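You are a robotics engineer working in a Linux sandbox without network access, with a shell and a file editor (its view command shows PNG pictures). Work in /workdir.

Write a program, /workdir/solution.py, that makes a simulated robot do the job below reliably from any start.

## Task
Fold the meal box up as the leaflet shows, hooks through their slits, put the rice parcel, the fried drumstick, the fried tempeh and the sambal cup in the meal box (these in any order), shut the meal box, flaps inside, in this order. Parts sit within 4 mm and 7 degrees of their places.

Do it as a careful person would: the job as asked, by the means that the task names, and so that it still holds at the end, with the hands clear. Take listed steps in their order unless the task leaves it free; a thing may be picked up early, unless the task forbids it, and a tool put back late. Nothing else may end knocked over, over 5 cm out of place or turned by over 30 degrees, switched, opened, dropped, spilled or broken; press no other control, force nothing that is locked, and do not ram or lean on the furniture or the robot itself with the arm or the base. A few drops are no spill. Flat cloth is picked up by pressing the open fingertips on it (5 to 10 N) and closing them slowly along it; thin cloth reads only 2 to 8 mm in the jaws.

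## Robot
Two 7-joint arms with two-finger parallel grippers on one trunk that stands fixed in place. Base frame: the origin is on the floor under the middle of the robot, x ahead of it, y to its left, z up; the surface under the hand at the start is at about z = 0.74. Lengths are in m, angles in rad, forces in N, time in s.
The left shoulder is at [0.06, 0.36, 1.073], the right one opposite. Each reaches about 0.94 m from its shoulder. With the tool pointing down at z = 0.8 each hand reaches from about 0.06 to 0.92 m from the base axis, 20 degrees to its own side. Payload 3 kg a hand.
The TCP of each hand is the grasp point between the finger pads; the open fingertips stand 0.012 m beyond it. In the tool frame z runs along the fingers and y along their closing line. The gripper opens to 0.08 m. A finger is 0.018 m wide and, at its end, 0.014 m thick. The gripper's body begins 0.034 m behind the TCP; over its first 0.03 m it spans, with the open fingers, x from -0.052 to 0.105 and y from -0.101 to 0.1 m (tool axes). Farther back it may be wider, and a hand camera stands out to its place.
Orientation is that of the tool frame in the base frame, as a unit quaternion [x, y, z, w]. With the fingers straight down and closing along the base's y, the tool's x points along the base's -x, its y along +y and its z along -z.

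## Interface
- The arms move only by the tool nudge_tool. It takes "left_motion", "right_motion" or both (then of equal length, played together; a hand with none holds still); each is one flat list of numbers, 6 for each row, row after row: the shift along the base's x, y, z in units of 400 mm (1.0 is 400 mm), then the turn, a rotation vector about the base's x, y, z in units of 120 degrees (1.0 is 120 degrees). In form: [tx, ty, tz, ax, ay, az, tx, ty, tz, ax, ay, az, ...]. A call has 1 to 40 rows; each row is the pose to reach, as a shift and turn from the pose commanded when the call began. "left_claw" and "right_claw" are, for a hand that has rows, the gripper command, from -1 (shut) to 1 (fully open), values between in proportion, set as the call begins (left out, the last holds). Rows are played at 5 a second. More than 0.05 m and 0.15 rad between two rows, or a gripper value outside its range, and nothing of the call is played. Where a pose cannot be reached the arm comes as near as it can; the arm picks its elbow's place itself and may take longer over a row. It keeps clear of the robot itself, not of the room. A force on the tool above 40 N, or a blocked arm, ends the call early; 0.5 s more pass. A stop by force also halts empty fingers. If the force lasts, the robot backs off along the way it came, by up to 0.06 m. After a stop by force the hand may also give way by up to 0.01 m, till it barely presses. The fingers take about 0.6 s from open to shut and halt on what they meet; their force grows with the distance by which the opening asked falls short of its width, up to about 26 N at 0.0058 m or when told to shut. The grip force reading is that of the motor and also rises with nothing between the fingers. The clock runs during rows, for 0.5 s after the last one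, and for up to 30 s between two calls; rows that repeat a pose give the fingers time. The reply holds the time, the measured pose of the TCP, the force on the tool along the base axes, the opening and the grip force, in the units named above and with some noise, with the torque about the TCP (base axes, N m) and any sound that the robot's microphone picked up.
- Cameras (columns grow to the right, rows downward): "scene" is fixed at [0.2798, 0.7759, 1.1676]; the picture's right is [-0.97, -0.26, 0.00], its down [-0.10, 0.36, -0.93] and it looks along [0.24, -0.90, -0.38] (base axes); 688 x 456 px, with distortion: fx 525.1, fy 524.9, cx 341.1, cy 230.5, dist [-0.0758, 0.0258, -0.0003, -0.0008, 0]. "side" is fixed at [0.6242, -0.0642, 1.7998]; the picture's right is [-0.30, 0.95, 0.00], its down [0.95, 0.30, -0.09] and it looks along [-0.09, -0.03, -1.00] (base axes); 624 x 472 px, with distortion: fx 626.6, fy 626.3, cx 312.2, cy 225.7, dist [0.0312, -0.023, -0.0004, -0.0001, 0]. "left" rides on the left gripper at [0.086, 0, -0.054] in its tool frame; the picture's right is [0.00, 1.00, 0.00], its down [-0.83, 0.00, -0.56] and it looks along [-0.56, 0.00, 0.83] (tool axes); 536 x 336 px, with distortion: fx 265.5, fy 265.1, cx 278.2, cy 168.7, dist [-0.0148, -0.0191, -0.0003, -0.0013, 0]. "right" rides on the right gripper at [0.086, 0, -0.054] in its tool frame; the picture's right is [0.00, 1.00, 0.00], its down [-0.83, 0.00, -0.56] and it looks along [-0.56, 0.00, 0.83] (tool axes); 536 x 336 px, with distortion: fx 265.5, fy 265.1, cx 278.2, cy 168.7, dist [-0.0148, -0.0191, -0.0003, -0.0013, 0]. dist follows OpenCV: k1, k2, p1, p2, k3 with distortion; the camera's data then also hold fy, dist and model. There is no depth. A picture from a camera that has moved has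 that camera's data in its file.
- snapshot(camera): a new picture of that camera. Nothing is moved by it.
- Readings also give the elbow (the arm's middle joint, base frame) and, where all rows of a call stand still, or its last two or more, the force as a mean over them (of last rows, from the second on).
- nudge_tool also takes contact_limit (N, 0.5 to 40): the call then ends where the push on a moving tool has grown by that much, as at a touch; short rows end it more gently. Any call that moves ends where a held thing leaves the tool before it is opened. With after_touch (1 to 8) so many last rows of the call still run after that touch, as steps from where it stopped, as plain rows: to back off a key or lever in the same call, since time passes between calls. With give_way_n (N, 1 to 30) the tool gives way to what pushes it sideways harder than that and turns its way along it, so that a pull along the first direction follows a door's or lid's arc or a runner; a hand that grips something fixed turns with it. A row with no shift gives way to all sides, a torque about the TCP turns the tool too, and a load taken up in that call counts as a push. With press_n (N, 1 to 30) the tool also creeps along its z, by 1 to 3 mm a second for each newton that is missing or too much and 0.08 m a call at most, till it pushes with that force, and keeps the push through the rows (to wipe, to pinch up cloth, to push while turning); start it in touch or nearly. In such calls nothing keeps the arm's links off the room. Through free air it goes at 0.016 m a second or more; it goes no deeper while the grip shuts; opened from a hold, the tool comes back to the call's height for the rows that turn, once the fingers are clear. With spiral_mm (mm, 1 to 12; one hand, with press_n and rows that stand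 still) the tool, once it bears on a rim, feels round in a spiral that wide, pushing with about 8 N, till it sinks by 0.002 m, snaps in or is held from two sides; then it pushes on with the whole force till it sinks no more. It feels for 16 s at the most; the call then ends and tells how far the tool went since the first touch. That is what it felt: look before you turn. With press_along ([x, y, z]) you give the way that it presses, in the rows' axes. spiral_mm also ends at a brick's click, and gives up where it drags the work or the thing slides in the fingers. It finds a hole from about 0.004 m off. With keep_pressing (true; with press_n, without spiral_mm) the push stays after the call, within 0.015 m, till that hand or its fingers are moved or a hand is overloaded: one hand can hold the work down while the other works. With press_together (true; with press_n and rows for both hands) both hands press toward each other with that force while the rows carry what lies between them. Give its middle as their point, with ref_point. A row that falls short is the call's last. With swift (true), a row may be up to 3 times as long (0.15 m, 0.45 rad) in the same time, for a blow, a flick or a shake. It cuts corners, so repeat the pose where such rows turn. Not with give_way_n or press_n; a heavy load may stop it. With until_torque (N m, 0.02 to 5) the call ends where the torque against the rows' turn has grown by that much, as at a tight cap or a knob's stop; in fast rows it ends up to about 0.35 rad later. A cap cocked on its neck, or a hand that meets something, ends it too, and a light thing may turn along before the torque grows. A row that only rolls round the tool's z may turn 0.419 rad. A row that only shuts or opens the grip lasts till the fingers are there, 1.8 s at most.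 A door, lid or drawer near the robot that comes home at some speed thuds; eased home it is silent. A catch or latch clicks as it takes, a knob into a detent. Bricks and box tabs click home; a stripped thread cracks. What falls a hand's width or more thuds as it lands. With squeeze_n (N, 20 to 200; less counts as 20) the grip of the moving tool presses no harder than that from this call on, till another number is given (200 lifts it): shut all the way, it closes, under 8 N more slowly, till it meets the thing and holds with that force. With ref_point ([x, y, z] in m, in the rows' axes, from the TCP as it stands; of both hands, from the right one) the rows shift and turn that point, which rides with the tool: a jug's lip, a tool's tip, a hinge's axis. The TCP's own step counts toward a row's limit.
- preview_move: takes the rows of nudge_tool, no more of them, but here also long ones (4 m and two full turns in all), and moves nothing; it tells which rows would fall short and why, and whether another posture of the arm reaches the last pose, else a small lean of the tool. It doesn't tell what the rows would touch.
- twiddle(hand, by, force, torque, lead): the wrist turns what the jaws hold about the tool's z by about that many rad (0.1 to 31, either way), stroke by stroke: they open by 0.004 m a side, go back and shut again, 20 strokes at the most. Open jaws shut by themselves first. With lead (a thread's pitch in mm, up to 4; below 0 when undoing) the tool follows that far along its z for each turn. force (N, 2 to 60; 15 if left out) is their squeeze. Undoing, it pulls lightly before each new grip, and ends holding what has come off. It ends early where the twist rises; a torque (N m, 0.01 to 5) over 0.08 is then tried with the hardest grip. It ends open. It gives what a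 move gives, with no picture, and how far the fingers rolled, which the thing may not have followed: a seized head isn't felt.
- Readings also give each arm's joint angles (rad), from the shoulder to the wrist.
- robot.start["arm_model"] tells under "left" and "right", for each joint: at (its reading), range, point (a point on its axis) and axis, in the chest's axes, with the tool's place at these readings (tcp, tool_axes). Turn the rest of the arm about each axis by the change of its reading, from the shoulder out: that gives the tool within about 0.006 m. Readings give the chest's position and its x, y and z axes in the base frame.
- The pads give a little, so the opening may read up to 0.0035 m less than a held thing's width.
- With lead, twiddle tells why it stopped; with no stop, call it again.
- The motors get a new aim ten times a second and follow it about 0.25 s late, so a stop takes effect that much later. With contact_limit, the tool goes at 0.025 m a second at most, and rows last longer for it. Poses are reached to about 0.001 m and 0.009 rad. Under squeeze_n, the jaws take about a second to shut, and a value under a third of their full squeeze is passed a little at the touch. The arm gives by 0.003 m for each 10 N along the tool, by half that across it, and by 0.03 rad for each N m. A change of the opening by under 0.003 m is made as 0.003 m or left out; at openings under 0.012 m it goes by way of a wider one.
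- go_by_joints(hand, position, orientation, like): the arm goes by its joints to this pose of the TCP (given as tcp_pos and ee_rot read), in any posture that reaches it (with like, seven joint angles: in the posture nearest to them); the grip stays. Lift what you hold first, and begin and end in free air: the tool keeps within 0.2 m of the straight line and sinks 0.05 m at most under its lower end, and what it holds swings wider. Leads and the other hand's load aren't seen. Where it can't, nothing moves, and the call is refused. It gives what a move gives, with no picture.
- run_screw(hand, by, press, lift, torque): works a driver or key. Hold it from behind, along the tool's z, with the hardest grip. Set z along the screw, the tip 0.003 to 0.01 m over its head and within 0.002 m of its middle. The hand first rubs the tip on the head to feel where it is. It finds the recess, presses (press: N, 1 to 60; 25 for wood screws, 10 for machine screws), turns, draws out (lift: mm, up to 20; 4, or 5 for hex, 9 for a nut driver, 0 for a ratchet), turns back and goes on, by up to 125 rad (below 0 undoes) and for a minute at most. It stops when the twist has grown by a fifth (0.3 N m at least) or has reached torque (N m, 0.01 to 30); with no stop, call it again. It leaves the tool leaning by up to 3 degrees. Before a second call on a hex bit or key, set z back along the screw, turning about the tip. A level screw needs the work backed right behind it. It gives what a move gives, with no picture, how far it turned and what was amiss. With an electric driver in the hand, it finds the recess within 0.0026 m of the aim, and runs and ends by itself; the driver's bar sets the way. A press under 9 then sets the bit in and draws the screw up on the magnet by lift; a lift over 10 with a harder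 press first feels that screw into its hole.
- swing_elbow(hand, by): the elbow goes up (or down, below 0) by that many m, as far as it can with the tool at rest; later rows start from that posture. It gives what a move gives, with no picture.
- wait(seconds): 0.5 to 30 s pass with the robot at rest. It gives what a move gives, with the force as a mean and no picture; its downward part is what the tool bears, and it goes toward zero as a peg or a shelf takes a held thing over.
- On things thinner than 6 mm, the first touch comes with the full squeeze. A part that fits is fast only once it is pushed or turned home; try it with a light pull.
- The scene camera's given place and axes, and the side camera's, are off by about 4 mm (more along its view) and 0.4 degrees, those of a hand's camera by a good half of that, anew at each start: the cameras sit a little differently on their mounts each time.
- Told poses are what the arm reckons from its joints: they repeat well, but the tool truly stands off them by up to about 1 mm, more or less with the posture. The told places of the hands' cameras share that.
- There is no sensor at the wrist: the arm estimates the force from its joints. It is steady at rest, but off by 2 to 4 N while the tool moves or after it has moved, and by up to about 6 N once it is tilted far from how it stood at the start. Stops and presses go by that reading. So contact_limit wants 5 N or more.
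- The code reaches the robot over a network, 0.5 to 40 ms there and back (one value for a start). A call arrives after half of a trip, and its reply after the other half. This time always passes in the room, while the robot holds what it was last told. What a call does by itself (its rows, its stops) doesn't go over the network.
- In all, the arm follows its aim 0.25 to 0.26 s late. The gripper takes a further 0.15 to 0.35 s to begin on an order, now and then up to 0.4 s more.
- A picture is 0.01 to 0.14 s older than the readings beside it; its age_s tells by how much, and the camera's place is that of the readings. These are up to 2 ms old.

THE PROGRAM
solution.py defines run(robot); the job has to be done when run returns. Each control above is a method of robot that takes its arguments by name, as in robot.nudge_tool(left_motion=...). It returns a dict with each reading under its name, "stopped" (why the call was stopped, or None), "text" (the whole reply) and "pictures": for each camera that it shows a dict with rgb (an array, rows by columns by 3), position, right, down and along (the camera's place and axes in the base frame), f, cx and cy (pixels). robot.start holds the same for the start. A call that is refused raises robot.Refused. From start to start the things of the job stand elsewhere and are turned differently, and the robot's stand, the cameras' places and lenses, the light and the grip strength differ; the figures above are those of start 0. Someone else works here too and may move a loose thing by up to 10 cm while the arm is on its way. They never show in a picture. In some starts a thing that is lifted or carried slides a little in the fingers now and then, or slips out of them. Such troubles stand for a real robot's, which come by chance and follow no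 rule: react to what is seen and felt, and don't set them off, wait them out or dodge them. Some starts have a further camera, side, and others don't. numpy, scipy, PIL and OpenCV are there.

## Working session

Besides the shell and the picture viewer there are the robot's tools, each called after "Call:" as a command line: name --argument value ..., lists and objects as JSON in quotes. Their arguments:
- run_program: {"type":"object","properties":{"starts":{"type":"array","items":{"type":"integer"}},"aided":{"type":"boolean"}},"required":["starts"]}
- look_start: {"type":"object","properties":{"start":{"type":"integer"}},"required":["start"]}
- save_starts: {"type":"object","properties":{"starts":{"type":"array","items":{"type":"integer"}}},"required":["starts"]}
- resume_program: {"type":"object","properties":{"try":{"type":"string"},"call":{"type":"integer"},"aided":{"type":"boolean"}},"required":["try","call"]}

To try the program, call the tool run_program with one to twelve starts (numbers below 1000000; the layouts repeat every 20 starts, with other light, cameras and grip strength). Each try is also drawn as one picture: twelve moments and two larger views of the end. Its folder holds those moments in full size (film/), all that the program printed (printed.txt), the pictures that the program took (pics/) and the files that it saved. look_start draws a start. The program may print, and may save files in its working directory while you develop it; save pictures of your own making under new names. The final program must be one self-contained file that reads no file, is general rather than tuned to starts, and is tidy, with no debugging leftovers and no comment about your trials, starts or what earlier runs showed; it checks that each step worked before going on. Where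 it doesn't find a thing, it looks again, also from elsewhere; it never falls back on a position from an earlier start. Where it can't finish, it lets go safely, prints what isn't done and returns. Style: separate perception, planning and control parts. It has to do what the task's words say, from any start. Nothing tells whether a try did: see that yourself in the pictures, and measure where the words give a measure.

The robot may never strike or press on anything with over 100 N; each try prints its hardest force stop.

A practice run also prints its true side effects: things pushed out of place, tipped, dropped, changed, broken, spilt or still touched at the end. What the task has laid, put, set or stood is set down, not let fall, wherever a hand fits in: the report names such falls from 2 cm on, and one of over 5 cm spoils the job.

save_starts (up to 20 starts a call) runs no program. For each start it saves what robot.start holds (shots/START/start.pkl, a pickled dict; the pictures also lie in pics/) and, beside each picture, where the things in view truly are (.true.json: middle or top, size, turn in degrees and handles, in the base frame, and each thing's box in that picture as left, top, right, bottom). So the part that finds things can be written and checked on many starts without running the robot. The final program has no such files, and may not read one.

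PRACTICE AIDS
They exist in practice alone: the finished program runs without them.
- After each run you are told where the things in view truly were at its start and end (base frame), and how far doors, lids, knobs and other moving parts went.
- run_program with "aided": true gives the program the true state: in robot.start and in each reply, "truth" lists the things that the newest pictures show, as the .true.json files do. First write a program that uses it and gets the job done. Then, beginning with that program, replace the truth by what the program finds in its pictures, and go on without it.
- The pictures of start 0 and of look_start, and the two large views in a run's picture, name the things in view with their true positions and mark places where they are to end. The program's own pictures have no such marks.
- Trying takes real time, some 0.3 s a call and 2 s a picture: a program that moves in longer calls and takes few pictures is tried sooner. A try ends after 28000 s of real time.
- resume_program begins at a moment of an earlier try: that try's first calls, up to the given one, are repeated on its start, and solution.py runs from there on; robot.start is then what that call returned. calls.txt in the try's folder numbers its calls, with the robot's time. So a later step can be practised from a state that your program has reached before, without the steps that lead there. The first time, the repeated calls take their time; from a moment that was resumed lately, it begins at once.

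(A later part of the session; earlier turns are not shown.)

```bash
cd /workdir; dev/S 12
```

```text
20:06
# 061_start181
   24 END 826.5 LID=91.1 TF=86 RW=90.7 RWG=93 BW=88.9 BRT=90.3 BRH=92.2 FRT=89.8 FRH=92.3 LW=89.6 LWG=91.4 FW=89.2 B
   worst [(2.4, '101'), (2.0, '54'), (1.9, '33'), (1.8, '52')] amin (0.57, '83')
# 061_start183
   24 == 24 shut the lid with its flaps inside RETRY 817.6
   24 == 24 shut the lid with its flaps inside RETRY 842.1
   24 == 24 shut the lid with its flaps inside RETRY 867.2
   24 == 24 shut the lid with its flaps inside RETRY 891.7
   24 == 24 shut the lid with its flaps inside RETRY 916.2
   24 == 24 shut the lid with its flaps inside RETRY 941.4
   24 == 24 shut the lid with its flaps inside RETRY 966.0
   24 END 1000.1 LID=55 TF=87 RW=90.3 RWG=92.7 BW=88.9 BRT=89.7 BRH=92 FRT=88.9 FRH=92.2 LW=89.9 LWG=92.6 FW=88.8 BL
   worst [(2.6, '57'), (2.6, '55'), (2.4, '51'), (2.3, '94')] amin (0.43, '84')
# 061_start185
   24 END 855.5 LID=89.5 TF=88.4 RW=89.6 RWG=92.4 BW=89.3 BRT=89.7 BRH=92 FRT=89.7 FRH=92.5 LW=90.8 LWG=92 FW=89.6 B
   worst [(2.5, '81'), (2.5, '72'), (2.4, '59'), (2.4, '51')] amin (0.41, '84')
# 061_start186
   24 == 24 shut the lid with its flaps inside RETRY 837.5
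   24 END 869.0 LID=90.6 TF=85.9 RW=90.3 RWG=92.6 BW=88.8 BRT=90.2 BRH=92.3 FRT=89.6 FRH=92.5 LW=90.3 LWG=92.6 FW=88
   worst [(1.8, '102'), (1.3, '100'), (1.2, '73'), (1.1, '96')] amin (0.46, '82')
# 061_start188
   24 END 838.7 LID=90.4 TF=87.6 RW=90 RWG=90.7 BW=89.2 BRT=90.3 BRH=92.6 FRT=89.8 FRH=91.9 LW=91.1 LWG=95.9 FW=89.7
   worst [(1.9, '33'), (1.7, '32'), (1.4, '84'), (1.4, '51')] amin (0.51, '84')
# 061_start189
   24 END 808.5 LID=90.7 TF=86.8 RW=90.8 RWG=92.3 BW=88.9 BRT=90.4 BRH=92.4 FRT=89.8 FRH=92 LW=89.6 LWG=92.3 FW=89.5
   worst [(2.5, '99'), (2.3, '50'), (2.2, '54'), (2.2, '52')] amin (0.55, '81')
# 061_start191
   1 SETBACK a move was stopped in row 39 (right hand): the force on the tool passed its limit at 40 N (the reading
   3 SETBACK the wall slipped off the fingers
   3 == 3 fold up the left wall RETRY 206.9
   24 END 921.1 LID=91.2 TF=86.3 RW=90.5 RWG=92.4 BW=88.9 BRT=90.3 BRH=92 FRT=89.8 FRH=92.2 LW=89.6 LWG=91.1 FW=89.6
   worst [(1.8, '70'), (1.8, '44'), (1.7, '81'), (1.7, '102')] amin (0.46, '92')
# 061_start194
   12 SETBACK a move was stopped in row 5 (left hand): the force on the tool passed its limit at 40 N (the readings 
   12 == 12 bend the back left tab RETRY 391.6
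   24 END 952.6 LID=89.3 TF=89.5 RW=90.7 RWG=92.3 BW=90.1 BRT=90.3 BRH=92 FRT=89.8 FRH=91.9 LW=90.3 LWG=92.1 FW=89.6
   worst [(2.0, '60'), (2.0, '58'), (1.8, '56'), (1.6, '53')] amin (0.4, '91')
# 061_start195
   24 == 24 shut the lid with its flaps inside RETRY 899.2
   24 == 24 shut the lid with its flaps inside RETRY 915.4
   24 == 24 shut the lid with its flaps inside RETRY 929.1
   24 == 24 shut the lid with its flaps inside RETRY 943.1
   24 == 24 shut the lid with its flaps inside RETRY 958.1
   24 == 24 shut the lid with its flaps inside RETRY 972.9
   24 == 24 shut the lid with its flaps inside RETRY 987.0
   24 END 1007.9 LID=81.5 TF=89.9 RW=105.1 RWG=159 BW=88.6 BRT=62.4 BRH=92.2 FRT=54 FRH=86.8 LW=90 LWG=91.2 FW=88.7 
   worst [(1.8, '56'), (1.7, '58'), (1.7, '54'), (1.6, '60')] amin (0.39, '85')
# 061_start196
   24 END 853.0 LID=90.9 TF=86.2 RW=90.3 RWG=92.9 BW=88.9 BRT=90.3 BRH=92.1 FRT=89.8 FRH=91.8 LW=89.6 LWG=92.9 FW=89
   worst [(1.7, '41'), (1.7, '54'), (1.7, '50'), (1.6, '99')] amin (0.58, '81')
# 061_start197
   24 END 847.5 LID=88.7 TF=89.9 RW=89.6 RWG=92.4 BW=90.1 BRT=89.7 BRH=92.2 FRT=89.7 FRH=92.4 LW=90.6 LWG=92.7 FW=89
   worst [(2.5, '54'), (2.2, '50'), (2.1, '52'), (2.1, '48')] amin (0.44, '81')
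# 061_start198
   24 END 851.2 LID=90.4 TF=86.8 RW=89.6 RWG=92 BW=89 BRT=89.7 BRH=92.2 FRT=89.7 FRH=92.1 LW=91.1 LWG=92.5 FW=89.3 B
   worst [(3.0, '57'), (3.0, '53'), (3.0, '51'), (2.9, '55')] amin (0.38, '86')
```

```bash
cd /workdir && awk '/^== 22/{p=1} p' runs/061_start195/log.txt | cut -c1-230 | head -70
```

```text
== 22 crease the tuck flap 840.4
LOOK97 844.0 lr [ 538.4 -146.4] -90.0 a0.58 err[-0.6  1.4] 0.0 LID=0/1 BRT=86/91 FRT=87/90 BLT=88/90 FLT=87/90
pinched 1.30 848.9 l[-0.1 -0.   0.1] F[-0. -0.  1.] | [ 1. -1.  1.] -0 t0 TF=-1.4
rolled 852.9 l[ 0.4 -0.1  0.1] F[ 1. -1. -0.] | [ 1. 15.  1.] -0 t1 LID=7.3 TF=82.2
LOOK99 860.9 lr [ 549.4 -146.4] -89.5 a0.56 err[-0.6  0.4] -0.2 LID=1/1 TF=34/35
== 23 bend the lid forward 860.9
lid bent 868.1 l[ 0.1 -0.1 -0.6] F[-0. -1.  1.] | [ 3. -7.  1.] -0 t0 FLT=90 FW=89.8 LID=65.5 RWG=105.2 TF=35.1
LOOK101 874.3 lr [ 543.1 -147.8] -90.4 a0.56 err[-1.2  1.1] -0.4 LID=34/34 TF=36/35 BRT=86/90 FRT=86/90 BLT=88/90 FLT=88/90
== 24 shut the lid with its flaps inside 874.3
on lid 879.5 l[ 0.5  7.3 15.6] F[ 4.  8. 13.] | [ 0. -2.  1.] 0 t0 LID=50.2 RWG=102.9
backed 884.8 r[ 0.4  0.2 -0.4] F[ 0.  2. -0.] | [ 0. -3.  1.] 1 t0 BRT=62.4 LID=61.2 RW=104.3 RWG=132.1
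tuck [ 62.  -45.9  85.1  12. ] 57.0 888.0 l[ 0.5 -0.2  3.4] F[-1. -5.  7.] | [ 1. -0.  1.] -1 t0 LID=59.6 RW=101.9 RWG=127 TF=101
tuck [ 82. -57.  62.] 56.8 889.6 l[-0.3  0.   0.1] F[ 3. -0.  2.] | [ 0. -1.  1.] 0 t0 BW=90.6 LID=80 RWG=159.2 TF=96
tuck [ 82. -68.  61.] 69.7 890.8 l[ 0.  -0.4  0.3] F[ 1. -1.  1.] | [ 0. -3.  1.] 0 t0 BW=89.8 FW=88.7 LID=81.2 RWG=159.9 TF=92.7
tuck [ 90.3 -68.   60. ] 69.2 894.5 l[0.3 0.7 7.1] F[-2. -3. 12.] | [ 0. -3.  1.] 0 t0 BW=88.6 LID=82.7 TF=89.9
LOOK103 899.2 lr [ 540.7 -147.6] -90.4 a0.59 err[-0.4  0.7] -0.4 LID=84/83 TF=85/90 RW=89/105 RWG=83/160 BRT=61/62 FRT=51/53 BLT=86/90 FLT=86/90
== 24 shut the lid with its flaps inside RETRY 899.2
LOOK105 902.5 lr [ 540.6 -147.7] -90.4 a0.60 err[-0.3  0.6] -0.4 RW=89/105 RWG=83/160 BLT=87/90 FLT=86/90
squeeze 0 910.2 l[-0.1 -0.4 -0.2] F[ 0. -2. -0.] r[ 0.2 -0.5  0.1] F[ 3.  2. -1.] | [ 1. -2.  1.] -1 t0 FRH=87.3 FRT=92.5 RW=105
squeeze 4 911.1 l[-3.8  1.1 -0.2] F[-7. -1.  0.] r[ 3.5 -0.   0.1] F[10.  3. -2.] | [ 1. -1.  1.] -1 t0 
off 912.5 | [ 0. -2.  1.] -1 t0 FRT=53.3
LOOK107 915.4 lr [ 540.  -147.8] -90.9 a0.61 err[-0.2  1. ] -0.3 RW=89/105 RWG=83/160 BRT=61/62 FRT=52/53 BLT=86/90 FLT=85/91
== 24 shut the lid with its flaps inside RETRY 915.4
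LOOK109 917.9 lr [ 540.1 -147.9] -90.9 a0.61 err[-0.2  1.1] -0.3 RW=89/105 RWG=83/160 BLT=86/90 FLT=86/91
squeeze 0 924.0 l[-0.  -0.1 -0.1] F[ 0. -0.  1.] r[-0.1 -0.3  0.6] F[ 3.  0. -1.] | [ 0. -1.  1.] -0 t0 FRT=92.5
squeeze 4 924.9 l[-3.7  1.  -0.2] F[-8. -1.  1.] r[3.6 0.4 0.7] F[10.  1. -2.] | [ 1. -0.  1.] -0 t0 
off 926.2 | [ 0. -1.  1.] -0 t0 FRT=53.6
LOOK111 929.1 lr [ 539.5 -147.7] -90.9 a0.59 err[-0.3  0.5] -0.2 RW=89/105 RWG=83/160 BRT=61/62 FRT=52/54 BLT=86/90 FLT=86/91
== 24 shut the lid with its flaps inside RETRY 929.1
LOOK113 931.6 lr [ 539.5 -147.7] -90.8 a0.58 err[-0.3  0.5] -0.2 RW=89/105 RWG=83/160 BLT=86/90 FLT=86/91
squeeze 0 937.9 l[-0.4  0.3 -0.1] F[ 1. -1.  1.] r[-0.  -0.2  0.3] F[ 2.  0. -2.] | [ 0. -1.  1.] -0 t0 FRT=92.4
squeeze 4 938.8 l[-3.9  0.6 -0.2] F[-7. -1.  1.] r[3.5 0.4 0.3] F[10.  1. -3.] | [ 0. -0.  1.] -0 t0 
off 940.1 | [ 0. -1.  1.] -0 t0 FRT=53.8
LOOK115 943.1 lr [ 538.6 -147.9] -91.0 a0.60 err[-0.1  0.6] 0.1 RW=89/105 RWG=83/160 BRT=61/62 FRT=52/54 BLT=86/90 FLT=86/91
== 24 shut the lid with its flaps inside RETRY 943.1
LOOK117 945.6 lr [ 538.7 -148. ] -91.0 a0.59 err[0.  0.7] 0.1 RW=89/105 RWG=83/160 BLT=86/90 FLT=86/91
squeeze 0 951.9 l[-0.2 -0.2  0. ] F[ 0. -2.  0.] r[ 0.1 -0.1  0.8] F[ 1.  1. -0.] | [ 1. -1.  1.] -0 t0 FRT=92.1
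squeeze 4 952.8 l[-3.8  0.5 -0.1] F[-8. -2.  1.] r[3.3 0.1 0.9] F[ 9.  1. -1.] | [ 1. -1.  1.] -1 t0 
off 954.1 | [ 1. -1.  1.] -0 t0 FRT=53.9
LOOK119 958.1 lr [ 538.4 -148.4] -91.4 a0.58 err[-0.6  0.3] -0.3 RW=89/105 RWG=83/160 BRT=61/62 FRT=53/54 BLT=85/90 FLT=85/91
== 24 shut the lid with its flaps inside RETRY 958.1
LOOK121 960.6 lr [ 538.2 -148.3] -91.3 a0.60 err[-0.7  0.2] -0.2 RW=89/105 RWG=83/160 BLT=86/90 FLT=85/91
squeeze 0 966.8 l[-0.7  0.  -0.4] F[ 1. -1.  0.] r[-0.   0.1  0.5] F[ 1.  0. -1.] | [ 1. -0.  1.] -1 t0 FRT=91.5
squeeze 4 967.8 l[-4.1  1.3 -0.3] F[-6.  1.  1.] r[3.2 0.3 0.5] F[ 9.  1. -3.] | [ 1. -0.  1.] -1 t0 FRT=92.6
off 969.1 | [ 1. -0.  1.] -1 t0 FRT=53.9
LOOK123 972.9 lr [ 538.4 -148.7] -91.8 a0.59 err[-0.3  0.4] -0.1 RW=89/105 RWG=83/159 BRT=61/62 FRT=53/54 BLT=86/90 FLT=86/91
== 24 shut the lid with its flaps inside RETRY 972.9
LOOK125 975.6 lr [ 537.9 -148.4] -91.8 a0.59 err[-0.6 -0.1] -0.0 RW=89/105 RWG=83/159 BLT=87/90 FLT=86/91
squeeze 0 981.8 l[-0.7  0.3  0.3] F[ 1.  0. -1.] r[-0.3  0.1  0.2] F[ 2.  1. -1.] | [ 1. -1.  1.] -0 t0 FRT=92.5
squeeze 4 982.7 l[-3.4  1.4  0. ] F[-8.  0. -0.] r[3.6 0.7 0.2] F[11.  0. -2.] | [1. 0. 1.] -0 t0 RWG=159.2
off 984.0 | [ 1. -1.  1.] -0 t0 BLH=91.8 FRT=54
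LOOK127 987.0 lr [ 537.4 -148.2] -92.0 a0.59 err[-0.8  0.4] -0.2 RW=89/105 RWG=83/159 BRT=61/62 FRT=53/54 BLT=86/90 FLT=86/91
== 24 shut the lid with its flaps inside RETRY 987.0
LOOK129 989.5 lr [ 537.3 -148.4] -92.0 a0.59 err[-0.7  0.3] -0.2 RW=89/105 RWG=83/159 BLT=86/90 FLT=86/91
squeeze 0 995.8 l[-0.8  0.2 -0.2] F[ 1. -1. -0.] r[-0.2  0.1  0.2] F[ 1. -1. -1.] | [-0. -0.  1.] -0 t0 FRT=91.5
squeeze 4 996.7 l[-3.9  1.6  0. ] F[-7.  0. -0.] r[3.4 0.6 0.3] F[10. -1. -2.] | [1. 1. 1.] -1 t0 FRT=92.6
off 998.0 | [ 1. -1.  1.] -0 t0 FRT=54
LOOK131 1001.8 lr [ 536.7 -148.3] -92.1 a0.59 err[-0.8  0.6] 0.1 RW=89/105 RWG=83/159 BRT=61/62 FRT=53/54 BLT=86/90 FLT=86/91
end 1001.8 | [ 1. -1.  1.] 0 t0 BLT=89.8
end+30 1007.9 | [ 1. -1.  1.] 0 t0 
END 1007.9 LID=81.5 TF=89.9 RW=105.1 RWG=159 BW=88.6 BRT=62.4 BRH=92.2 FRT=54 FRH=86.8 LW=90 LWG=91.2 FW=88.7 BLT=89.8 BLH=91.8 FLT=90.6 FLH=91.5
```

```bash
cd /workdir && awk '/^== 15/{p=1} /^== 22/{p=0} p' runs/061_start195/log.txt | cut -c1-200 | grep -v '^LOOK.*a0.[0-9]* err\[[^]]*\] -\?[0-9.]* *$'; echo; awk '/^== 15/{p=1} /^== 20/{p=0} /^== 23/{p=1} p' runs/061_start183/log.txt | cut -c1-200 | head -62
```

```text
== 15 put the rice parcel in the box 537.1
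  food51 parcel err[512.6 183.4   0. ] -28 0.50t 0.48
  food51 parcel err[-1.8  2.3  0. ] 8 0.84t 0.46t
  food52 parcel err[-0.1  1.5  0. ] -1 0.89t 0.39
  food53 parcel err[-0.1  1.   0. ] -1 0.88t 0.42
grasp 50.5 53.0 6.6
spot [29.  4. 26.] 0 held err[-0.5  1.4 -0. ] -1
down 0.1 gap 53.2 572.8 r[-0.2 -0.1  0.1] F[ 0. -0. -1.] | [2. 0. 1.] 1 t0 
  food56 parcel
  stock parcel [29.  8.] 0 err[-0.3  1.2  2. ] -0 t0;
shove 0 [array([-16.5,   4. ]), array([-10.5,   4. ]), array([8.5, 4. ])]
shoved 586.1 r[-0.1 -0.6  0.2] F[ 1.  0. -1.] | [ 2. -0.  1.] 0 t0 
  food58 parcel
  stock parcel [48.  8.] 0 err[0.7 0.4 2. ] 3 t0;
shove 90 [array([ 48. , -43.5]), array([ 48. , -37.5]), array([ 48. , -28.5])]
shoved 597.7 r[ 0.  -0.2 -0.3] F[-0. -0. -2.] | [2. 0. 1.] 0 t0 
  food60 parcel
  stock parcel [48. 17.] 0 err[2.5 0.5 2. ] 5 t0;
== 16 put the fried tempeh in the box 602.4
  food62 tempeh err[ 0.3 -0.2  0. ] 10 0.63t
  food62 tempeh err[11.2  0.3  0. ] -2 0.65t
  food63 tempeh err[1.2 0.4 0. ] -1 0.90t
  food64 tempeh err[1.3 0.4 0. ] -0 0.95t
grasp 29.5 32.300000000000004 7.6
spot [-21.   4.  26.] 0 held err[ 0.5 -0.9  1.1] -0
down -0.1 gap 32.1 643.5 l[ 0.2 -0.2 -0.1] F[ 1. -0. -0.] | [-0. -1.  1.] 0 t0 
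  food67 parcel err[ 1.1 -0.8 -1. ] -0 0.71
  food67 tempeh err[ 1. -1. -1.] 0 0.95
  stock parcel [49. 19.] 175 err[ 1.1 -0.8 -1. ] -0 t0; tempeh [-20.   6.] -180 err[ 1. -1. -1.] 0 t0;
shove 0 None
shove 90 None
shove 0 [array([-55.1,   4. ]), array([-49.1,   4. ]), array([-29.1,   4. ])]
shoved 657.8 l[ 0.2 -0.3  0.2] F[ 0. -1.  1.] | [1. 1. 1.] 0 t0 
  food69 parcel err[ 1.2 -1.1 -1. ] 3 0.74
  food69 tempeh err[-0. -1. -1.] -2 0.94
  stock parcel [49. 19.] 178 err[ 1.2 -1.1 -1. ] 3 t0; tempeh [2. 6.] 178 err[-0. -1. -1.] -2 t0;
shove 90 [array([  2.2, -34.8]), array([  2.2, -28.8]), array([ 2.2, -5.8])]
shoved 671.2 l[-0.1 -0.1  0. ] F[ 0. -1.  1.] | [1. 1. 1.] 0 t0 
  food71 parcel err[ 0.2 -0.5 -1. ] -0 0.74
  food71 tempeh err[ 0.5 -2.5 -1. ] -1 0.94
  stock parcel [50. 18.] 175 err[ 0.2 -0.5 -1. ] -0 t0; tempeh [ 2. 30.] 179 err[ 0.5 -2.5 -1. ] -1 t0;
== 17 put the fried drumstick in the box 675.9
  food73 mstick err[ 0.6 -0.8  0. ] -1 0.79t 0.52t
  food73 mstick err[-0.1 29.5  0. ] -8 0.31t
  food74 mstick err[-0.4 -1.   0. ] -1 0.91t 0.49t
  food75 mstick err[-1.  -2.1  0. ] -1 0.91t 0.47t
grasp 37.5 40.099999999999994 6.1
spot [-35. -21.  26.] 0 held err[-0.8 -0.9  0.6] -0
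down 0.6 gap 40.1 718.0 l[0.3 0.2 0.6] F[ 0. -1. -0.] | [ 0. -1.  1.] 0 t0 
  food78 parcel err[ 0.6 -1.5 -1. ] 2 0.72
  food78 tempeh err[ 0.5 -2.5 -1. ] 1 0.91
  food78 mstick err[-1.   0.5 -1. ] -1 0.89
  stock parcel [50. 19.] 177 err[ 0.6 -1.5 -1. ] 2 t0; tempeh [ 3. 30.] -179 err[ 0.5 -2.5 -1. ] 1 t0; mstick [-34.   2.] -1 err[-1.   0.5 -1. ] -1 t0;
shove 0 None
shove 90 None
shove 0 None
shove 90 None
shove 180 [array([  5. , -17.9]), array([ -1. , -17.9]), array([-21. , -17.9])]
shoved 733.1 l[0.3 0.2 0.3] F[ 0. -1.  0.] | [1. 1. 1.] 0 t0 
  food80 parcel err[ 1.1 -0.5 -1. ] -1 0.72
  food80 tempeh err[ 1.7 -3.  -1. ] 0 0.91
  food80 mstick err[-1.9 -0.3 -1. ] 0 0.91
  stock parcel [49. 18.] 174 err[ 1.1 -0.5 -1. ] -1 t0; tempeh [ 2. 30.] -180 err[ 1.7 -3.  -1. ] 0 t0; mstick [-51.   7.] -19 err[-1.9 -0.3 -1. ] 0 t0;
== 18 put the sambal cup in the box 737.9
  food82 al cup
  food82 al cup err[-0.9 -1.9  0. ] 4 0.83t
  food83 al cup err[-0.3  0.9  0. ] 4 0.97t
  food84 al cup err[-0.2  0.5  0. ] 4 0.92t
grasp 38.5 42.2 10.0
spot [  9. -31.  26.] -3 held err[-0.7 -0.   0.8] 4
down -0.4 gap 42.2 778.9 r[ 0.7  0.2 -0.4] F[-1.  1. -3.] | [ 2. -0.  1.] 0 t0 
  food87 parcel
  food87 tempeh
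  food87 mstick
  food87 al cup
  stock parcel [49. 18.] 174 err[ 1.2 -1.  -1. ] -1 t0; tempeh [ 2. 30.] -180 err[ 1.8 -3.5 -1. ] -0 t0; mstick [-51.   7.] -19 err[-2.3  0.2 -1. ] 0 t0; al cup [  9. -31.] -3 err[-0.8  0.7  2. ] 4 t0
== 20 fold in the left wing 785.2
LOOK89 794.0 lr [ 538.6 -146.6] -90.0 a0.61 err[-0.4  0.6] -0.0 LID=-2/-1 BRT=86/91 FRT=87/90 BLT=87/90 FLT=87/90
pinched 1.10 798.0 r[ 0.1 -0.3  0. ] F[-0.  0. -2.] | [ 0. -1.  1.] 0 t0 LID=-2.3
by wing 802.3 l[0.2 0.4 0.3] F[ 1.  0. -0.] r[ 0.1 -0.6 -0.1] F[-1.  0. -2.] | [ 0. -1.  1.] 0 t0 LID=0.9
slot 16.1 805.0 l[-0.5 -0.4  0.2] F[ 0. -0. -0.] r[ 0.4 -0.5 -0.1] F[ 1.  1. -2.] | [ 1. -1.  1.] 0 t0 LWG=128.7
hem 2.1 20.8 806.5 l[-2.2  0.9  0.3] F[-3. -1. -0.] r[ 1.3 -0.6 -0. ] F[ 5. -0. -2.] | [ 2. -2.  1.] 1 t0 LWG=172
open 807.6 l[0.4 0.3 0.4] F[ 2. -0. -1.] r[ 0.  -0.8 -0.1] F[ 1.  1. -2.] | [ 1. -2.  1.] 0 t0 LWG=91.6
LOOK91 815.8 lr [ 538. -147.] -89.7 a0.59 err[-1.  1.] 0.3 LID=-1/1 TF=0/0 LWG=86/91
== 21 fold in the right wing 815.8
LOOK93 819.3 lr [ 538.1 -146.7] -89.8 a0.57 err[-1.3  1.1] 0.2 LID=-0/1 BRT=86/91 FRT=86/90 BLT=88/90 FLT=87/90
pinched 1.30 823.4 l[-0.2 -0.1 -0.2] F[ 1. -1.  0.] | [ 1. -1.  1.] -0 t0 LID=0.1
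by wing 827.1 r[-0.4  0.  -0.8] F[ 1.  0. -2.] l[-0.5 -0.1 -0.5] F[ 1. -0.  1.] | [ 0. -0.  1.] -0 t0 LID=1.4
slot 16.1 829.9 r[ 0.3  0.2 -0.8] F[ 2. -1. -0.] l[-0.7  0.  -0.5] F[ 0. -0.  1.] | [ 0. -0.  1.] -0 t0 RWG=136.5
hem 2.7 21.9 831.4 r[ 1.3 -0.3 -0.4] F[ 6. -1. -1.] l[-2.   0.5 -0. ] F[-3. -0.  1.] | [-1. -1.  1.] -0 t0 RWG=172
open 832.7 r[ 0.2 -0.3 -0.2] F[ 1. -0. -2.] l[-0.4 -0.2 -0.3] F[ 1. -1.  0.] | [ 0. -1.  1.] -0 t0 RWG=91.6
LOOK95 840.4 lr [ 538.1 -146.4] -90.1 a0.63 err[-0.6  1.1] -0.1 LID=0/1 TF=-1/0 RWG=83/92

== 15 put the rice parcel in the box 455.5
LOOK48 462.5 lr [440.9  -6.1] -90.1 a0.68 err[ 2.1 -1.1] -0.1 
  food48 parcel err[704.5 -82.5   0. ] 50 0.55t 0.49t
  food48 parcel err[-0.9  3.1  0. ] -0 0.85t 0.46
  food49 parcel err[-0.5  2.8  0. ] -2 0.90t 0.40
  food50 parcel err[-0.3  2.5  0. ] -1 0.88t 0.42
grasp 50.5 52.400000000000006 8.8
LOOK51 486.5 l [439.6  -4.4] -90.8 a0.66 err[ 0.4 -2.4] -0.8 
spot [29.  4. 26.] 0 held err[0.5 2.1 0.3] -1
down -0.3 gap 52.4 491.0 r[ 0.2  0.2 -0.3] F[-0. -2.  0.] | [-0.  2.  1.] 1 t0 
LOOK53 496.6 rl [439.7  -4.3] -90.8 a0.66 err[ 0.3 -2.3] -0.8 
  food53 parcel
  stock parcel [29.  8.] 0 err[1.6 2.7 2. ] -1 t0;
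shove 0 [array([-16.5,   4. ]), array([-10.5,   4. ]), array([8.5, 4. ])]
shoved 502.9 r[ 0.3 -0.  -0.1] F[-1. -2. -0.] | [-0.  2.  1.] 1 t0 
LOOK55 507.5 rl [439.4  -4.3] -91.0 a0.65 err[ 0.3 -2.6] -1.0 
  food55 parcel
  stock parcel [48.  8.] 0 err[2.5 3.4 2. ] -1 t0;
shove 90 [array([ 48. , -43.5]), array([ 48. , -37.5]), array([ 48. , -28.5])]
shoved 513.5 r[ 0.5  0.3 -0.2] F[-0. -2.  1.] | [1. 2. 1.] 1 t0 
LOOK57 518.1 rl [438.4  -4.5] -91.5 a0.64 err[-0.5 -2.6] -1.5 
  food57 parcel
  stock parcel [48. 17.] 0 err[3.1 0.8 2. ] -1 t0;
== 16 put the fried tempeh in the box 518.1
LOOK59 525.4 lr [439.8  -6.7] -90.5 a0.61 err[ 1.7 -1.2] -0.5 
  food59 tempeh err[ 0.8 -1.5  0. ] -4 0.68t
  food59 tempeh
  food60 tempeh err[0.9 0.5 0. ] -0 0.88t
  food61 tempeh err[0.4 0.  0. ] -1 0.94t
grasp 29.5 31.6 12.8
LOOK62 552.8 r [440.3  -6. ] -90.2 a0.62 err[ 1.  -0.7] -0.2 
spot [-21.   4.  26.] 0 held err[ 0.3 -0.2  0.2] -0
down 0.5 gap 31.6 557.3 l[ 0.6 -0.2  0.5] F[-2. -1. -1.] | [-1.  1.  1.] 0 t0 
LOOK64 562.9 lr [440.4  -5.2] -90.2 a0.57 err[ 0.2 -0.6] -0.2 
  food64 parcel err[-0.5  0.5 -1. ] -1 0.69
  food64 tempeh err[ 0.5  1.  -1. ] -1 0.95
  stock parcel [51. 14.] 179 err[-0.5  0.5 -1. ] -1 t0; tempeh [-21.   5.] 179 err[ 0.5  1.  -1. ] -1 t0;
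shove 0 None
shove 90 [array([ 51.3, -37.2]), array([ 51.3, -31.2]), array([ 51.3, -25.2])]
shoved 570.5 l[-0.4  0.1  0.6] F[-0.  0. -2.] | [-0.  1.  1.] 0 t0 
LOOK66 575.1 lr [440.3  -5.2] -90.2 a0.59 err[ 0.2 -0.7] -0.2 
  food66 parcel err[ 0.5  1.  -1. ] 0 0.67
  food66 tempeh err[-0.  0. -1.] -1 0.94
  stock parcel [51. 19.] -178 err[ 0.5  1.  -1. ] 0 t0; tempeh [-21.   5.] 179 err[-0.  0. -1.] -1 t0;
shove 0 [array([-56.3,   4. ]), array([-50.3,   4. ]), array([-26.3,   4. ])]
shoved 583.8 l[-0.3 -0.   0.2] F[-2. -0.  0.] | [-0.  1.  1.] 0 t0 
LOOK68 588.5 lr [440.2  -5.2] -90.2 a0.58 err[ 0.2 -0.8] -0.2 
  food68 parcel err[ 0.1  0.4 -1. ] -0 0.73
  food68 tempeh err[ 0.9 -0.9 -1. ] -1 0.92
  stock parcel [52. 20.] -179 err[ 0.1  0.4 -1. ] -0 t0; tempeh [4. 4.] 178 err[ 0.9 -0.9 -1. ] -1 t0;
shove 90 [array([  3.7, -36.4]), array([  3.7, -30.4]), array([ 3.7, -6.4])]
shoved 596.9 l[-0.2  0.2  0.1] F[-1. -1. -0.] | [-0.  1.  1.] 0 t0 
LOOK70 601.6 lr [440.6  -5. ] -90.3 a0.57 err[ 0.  -0.4] -0.3 
  food70 parcel err[-0.  0. -1.] -1 0.73
  food70 tempeh err[ 0.5  1.  -1. ] 0 0.93
  stock parcel [52. 20.] -180 err[-0.  0. -1.] -1 t0; tempeh [ 2. 28.] -180 err[ 0.5  1.  -1. ] 0 t0;
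== 17 put the fried drumstick in the box 601.6
LOOK72 610.8 lr [439.7  -6.5] -90.5 a0.62 err[ 1.5 -1.3] -0.5 
  food72 mstick err[-2.9 -0.3  0. ] -2 0.79t 0.54t
  food72 mstick
  food73 mstick err[-1.  -0.8  0. ] -1 0.89t 0.50t
  food74 mstick err[-1.  -1.8  0. ] -1 0.91t 0.48t
```

View /workdir/runs/061_start195/film.png

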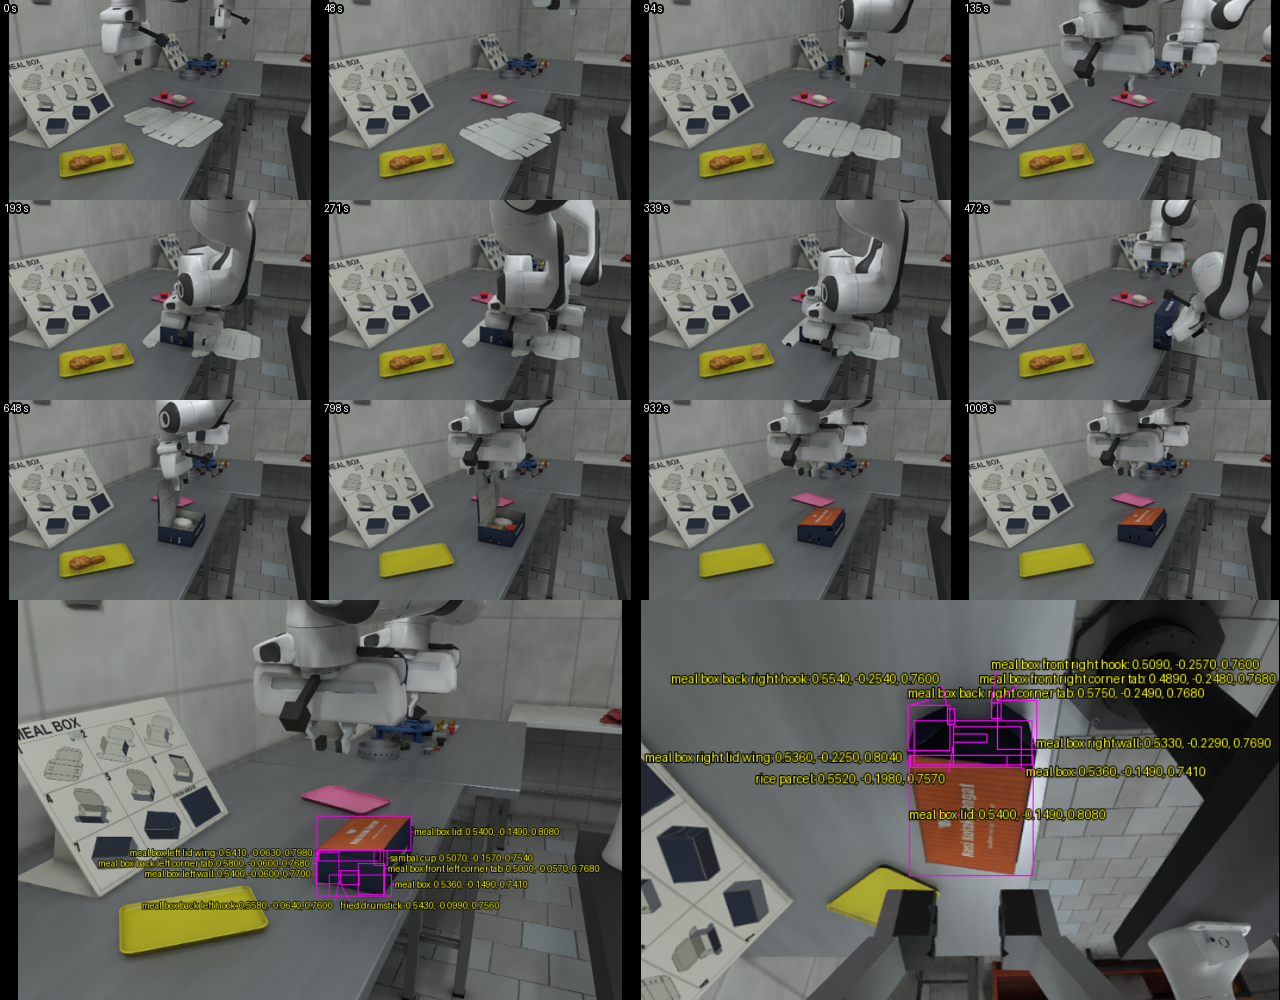

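```bash
cd /workdir; for r in runs/061_*; do echo "$r: $(grep -o ' RW=[0-9.]*' $r/log.txt | tr -d '\n' | cut -c1-120) | $(grep -o ' LW=[0-9.]*' $r/log.txt | tail -2| tr -d '\n')"; grep -E '^(lid bent|on lid)' $r/log.txt | head -2 | cut -c1-170; done
```

```text
runs/061_start181:  RW=42 RW=168.7 RW=89 RW=90.8 RW=90.7 |  LW=89.6 LW=89.6
lid bent 790.1 l[-0.2 -0.1  0.7] F[-1. -0.  2.] | [-0. -5.  1.] 0 t0 FLT=89.9 LID=64.3 TF=34.3
on lid 800.3 l[ 0.2 -0.5  0.4] F[-1. -1.  1.] | [-0. -1.  1.] -0 t0 FW=89.8 LID=61.5
runs/061_start183:  RW=42.5 RW=168.5 RW=88 RW=90.5 RW=90.3 |  LW=90.4 LW=89.9
lid bent 786.3 l[-0.4  0.3  0.8] F[-2. -1.  0.] | [ 0. -4.  1.] 1 t0 FW=89.8 LID=64 TF=33.6
on lid 797.0 l[-0.3 -0.4  0.3] F[-1. -1. -0.] | [-1.  1.  1.] 0 t0 LID=61.2
runs/061_start185:  RW=41.3 RW=167.9 RW=89 RW=90.5 RW=89.6 RW=89.6 |  LW=90.5 LW=90.8
lid bent 819.3 l[ 0.1 -0.2  0.3] F[ 1. -0.  1.] | [-0. -4.  1.] 0 t0 LID=65.3 TF=33
on lid 829.4 r[-0.1 -0.1  0.3] F[2. 1. 1.] | [1. 1. 1.] -0 t0 FRT=89.8 LID=62.4
runs/061_start186:  RW=42.2 RW=168.6 RW=88 RW=90.6 RW=90.3 |  LW=90.6 LW=90.3
lid bent 806.5 l[ 0.1 -0.2  0.6] F[-2. -1.  0.] | [-1. -1.  1.] 1 t0 FW=89.8 LID=64.8 TF=32.3
on lid 816.8 l[-0.   0.2  0.3] F[-3. -0.  1.] | [-0. -1.  1.] 0 t0 LID=60.8
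runs/061_start188:  RW=42.2 RW=167.5 RW=88 RW=90.2 RW=90 |  LW=91.5 LW=91.1
lid bent 802.6 l[-0.   0.1  0.4] F[0. 0. 2.] | [-0.  0.  1.] 0 t0 FLT=90 LID=64.9 LWG=98 TF=33.3
on lid 812.6 r[-0.1 -0.6  1. ] F[ 1. -0.  1.] | [0. 1. 1.] 0 t0 FW=89.8 LID=61.5 LWG=96.3
runs/061_start189:  RW=43.3 RW=168 RW=89 RW=90.8 RW=90 RW=90.7 RW=90.8 |  LW=89.6 LW=89.6
lid bent 771.8 l[ 0.  -0.4 -0.2] F[-0. -2.  0.] | [-2. -1.  1.] 0 t0 FLT=89.9 LID=65.5 TF=32.4
on lid 782.2 l[0.4 0.  0. ] F[-1. -1.  0.] | [-1. -1.  1.] 0 t0 LID=61.4
runs/061_start191:  RW=45.3 RW=22 RW=19 RW=168.5 RW=89 RW=90.9 RW=90.1 RW=90.5 |  LW=89.7 LW=89.6
lid bent 883.7 l[-0.1  0.2 -0.2] F[-2. -1.  0.] | [-0. -6.  1.] -0 t0 LID=64.4 TF=32.5
on lid 894.0 l[-0.4 -0.3  0.1] F[-2.  1. -0.] | [-1. -0.  1.] -0 t0 LID=61.9
runs/061_start194:  RW=42.5 RW=167.7 RW=89 RW=90.4 RW=90.7 |  LW=90.6 LW=90.3
lid bent 915.9 l[ 0.1 -0.2  0.3] F[-0.  0.  1.] | [ 0. -0.  1.] -0 t0 LID=65.1 TF=33.7
on lid 926.1 l[-0.2 -0.7  0.3] F[ 0. -0.  1.] | [ 1. -1.  1.] -0 t0 LID=61
runs/061_start195:  RW=42.6 RW=168.5 RW=89 RW=90.7 RW=92.1 RW=104.3 RW=101.9 RW=89 RW=89 RW=105 RW=89 RW=89 RW=89 RW=89 RW=89 RW=89 RW=89 R |  LW=89.8 LW=90
lid bent 868.1 l[ 0.1 -0.1 -0.6] F[-0. -1.  1.] | [ 3. -7.  1.] -0 t0 FLT=90 FW=89.8 LID=65.5 RWG=105.2 TF=35.1
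on lid 879.5 l[ 0.5  7.3 15.6] F[ 4.  8. 13.] | [ 0. -2.  1.] 0 t0 LID=50.2 RWG=102.9
runs/061_start196:  RW=41.9 RW=168 RW=88 RW=90.4 RW=90.3 |  LW=89.6 LW=89.6
lid bent 817.0 l[-0.6 -0.3 -0.1] F[-1.  1.  4.] | [-0. -0.  1.] 1 t0 LID=65.6 TF=34
on lid 826.9 l[-0.5 -0.  -0.3] F[ 1. -0.  3.] | [ 0. -0.  1.] 1 t0 FW=89.7 LID=61.7
runs/061_start197:  RW=42.1 RW=168.1 RW=89 RW=90.5 RW=89.6 RW=89.6 |  LW=90.6 LW=90.6
lid bent 809.7 l[-0.5  0.2 -0. ] F[ 2. -0. -2.] | [-1. -2.  1.] 1 t0 FW=89.7 LID=64.9 TF=34.1
on lid 821.4 r[-0.1  0.1  0.1] F[-0.  1.  0.] | [-1.  0.  1.] 0 t0 FRT=89.8 LID=61.6
runs/061_start198:  RW=41.8 RW=167.5 RW=88 RW=90.5 RW=89.6 RW=89.6 |  LW=91.1 LW=91.1
lid bent 815.5 l[ 0.6 -0.5  0.1] F[ 1.  0. -1.] | [-0. -1.  1.] 0 t0 LID=65.9 TF=35.2
on lid 825.6 r[ 0.2  0.  -0.3] F[0. 0. 0.] | [-1.  2.  1.] -1 t0 FRT=89.8 LID=62.8
```

```bash
cd /workdir && awk '/^== 18/{p=1} /^== 20/{p=0} /^== 22/{p=1} p' runs/061_start183/log.txt | grep -v '^  food' | cut -c1-250 | head -38
```

```text
== 18 put the sambal cup in the box 664.6
LOOK81 673.7 lr [440.   -6.6] -90.6 a0.55 err[ 1.6 -1. ] -0.6 
grasp 38.5 41.8 18.8
LOOK84 694.7 l [439.5  -4.8] -90.7 a0.43 err[-0.2 -1.5] -0.7 
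spot [ 10. -31.  26.] 0 held err[ 1.7  1.2 -0.1] 7
down 0.3 gap 41.8 699.6 r[0.4 0.4 0.3] F[-3. -1.  0.] | [0. 1. 1.] 1 t0 
LOOK86 705.2 rl [438.9  -4.8] -91.2 a0.50 err[-0.2 -2.1] -1.2 
  stock parcel [52. 20.] -180 err[ 0.   2.4 -1. ] -2 t0; tempeh [ 3. 29.] -179 err[ 1.2 -0.7 -1. ] -0 t0; mstick [-52.   3.] -10 err[ 0.1 -2.1 -1. ] -0 t0; al cup [ 10. -31.] 0 err[2.1 2.  2. ] 6 t0;
== 22 crease the tuck flap 758.9
LOOK96 761.7 lr [439.3  -4.9] -90.3 a0.64 err[ 0.9 -1.7] -0.3 LID=-2/-1 BRT=88/90 FRT=88/90 BLT=87/90 FLT=86/90
pinched 1.20 766.5 l[-0.   0.   0.1] F[-1. -0. -1.] | [-1.  2.  1.] 0 t0 LID=-2.1 TF=1.9
rolled 770.4 l[-0.1  0.4  0.4] F[-1.  0.  0.] | [-1. 23.  2.] 0 t1 LID=8.2 TF=80
LOOK98 779.2 lr [452.8  -3.9] -89.9 a0.66 err[ 0.9 -1.2] 0.1 LID=1/1 TF=34/34
== 23 bend the lid forward 779.2
lid bent 786.3 l[-0.4  0.3  0.8] F[-2. -1.  0.] | [ 0. -4.  1.] 1 t0 FW=89.8 LID=64 TF=33.6
LOOK100 791.8 lr [448.4  -4.7] -89.4 a0.62 err[ 0.6 -0.6] -0.1 LID=31/32 TF=34/34 BRT=87/90 FRT=88/90 BLT=87/90 FLT=87/90
== 24 shut the lid with its flaps inside 791.8
on lid 797.0 l[-0.3 -0.4  0.3] F[-1. -1. -0.] | [-1.  1.  1.] 0 t0 LID=61.2
backed 802.3 r[-0.1 -0.9 -0.1] F[-3.  0. -1.] | [-1. -2.  1.] 0 t0 LID=60.4
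tuck [ 62.  -45.9  85.1  12. ] 55.6 805.5 l[ 0.3 -0.1  2.1] F[-1. -1.  3.] | [ 0. -1.  1.] -1 t0 BW=89.1 LID=59.2 TF=109.8
tuck [ 82. -57.  62.] 56.9 807.5 l[-0.3 -0.1  1.9] F[-2. -1.  4.] | [ 0. -4.  1.] 0 t0 BW=90 LID=77.7
tuck [ 82. -68.  61.] 70.1 808.7 l[-0.7 -0.   0.3] F[-2.  1. -1.] | [ 0. -4.  1.] 0 t0 LID=80.2 TF=95
tuck [ 90.3 -68.   60. ] 69.9 813.1 l[-0.4 -0.1  1. ] F[-2. -1.  1.] | [ 0. -4.  1.] 0 t0 FLT=89.8 LID=88.7 TF=90
LOOK102 817.6 lr [443.8  -5.1] -89.3 a0.62 err[ 0.1 -0.2] 0.0 LID=51/50 TF=88/86 BRT=87/90 FRT=88/90 BLT=86/90 FLT=88/90
== 24 shut the lid with its flaps inside RETRY 817.6
on lid 822.1 l[-0.8 -0.3  0.2] F[ 0. -1.  1.] | [-0.  0.  1.] 0 t0 FRT=89.7 LID=61.6 TF=85.8
backed 827.5 r[-0.6  0.6 -0.4] F[-2.  0.  1.] | [-0. -1.  1.] 0 t0 
tuck [ 62.  -45.9  85.1  12. ] 56.1 830.0 l[-0.2 -0.7 -0. ] F[-1. -2.  3.] | [-0. -1.  1.] 0 t0 LID=60.9 TF=112.9
tuck [ 82. -57.  62.] 56.1 831.5 l[0.  0.1 0.4] F[-1. -2.  1.] | [-0. -3.  1.] 0 t0 LID=80.3 TF=106.1
tuck [ 82. -68.  61.] 70.1 832.7 l[-0.3 -0.1  0.7] F[1. 0. 0.] | [-1. -3.  1.] 0 t0 TF=94.4
tuck [ 90.3 -68.   60. ] 70.1 836.4 l[0.1 0.2 0.3] F[-0. -0.  1.] | [-0. -3.  1.] 0 t0 LID=89.8 TF=88.6
LOOK104 842.1 lr [440.9  -5.1] -89.0 a0.61 err[ 0.1 -0.1] -0.1 LID=52/52 TF=88/86 BRT=87/90 FRT=88/90 BLT=86/90 FLT=88/90
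== 24 shut the lid with its flaps inside RETRY 842.1
on lid 846.6 l[-0.4 -0.3  0.3] F[-2. -1.  0.] | [-0.  0.  1.] 0 t0 LID=61.7 TF=85.8
backed 851.9 r[-0.9  0.  -0.5] F[0. 0. 1.] | [-1. -2.  1.] 0 t0 
tuck [ 62.  -45.9  85.1  12. ] 56.3 854.4 l[-0.1 -0.2  0.6] F[-1. -2.  2.] | [-0. -2.  1.] 0 t0 LID=59.9 TF=112.4
tuck [ 82. -57.  62.] 57.1 856.5 l[-0.   0.3  3.2] F[-3. -2.  6.] | [-0. -8.  1.] 1 t0 BW=89.2 LID=76.2 TF=127.9
tuck [ 82. -68.  61.] 70.2 857.7 l[-0.1 -0.6 -0.2] F[-0.  2. -1.] | [-0. -8.  1.] 1 t0 LID=80.7 TF=92.9
```

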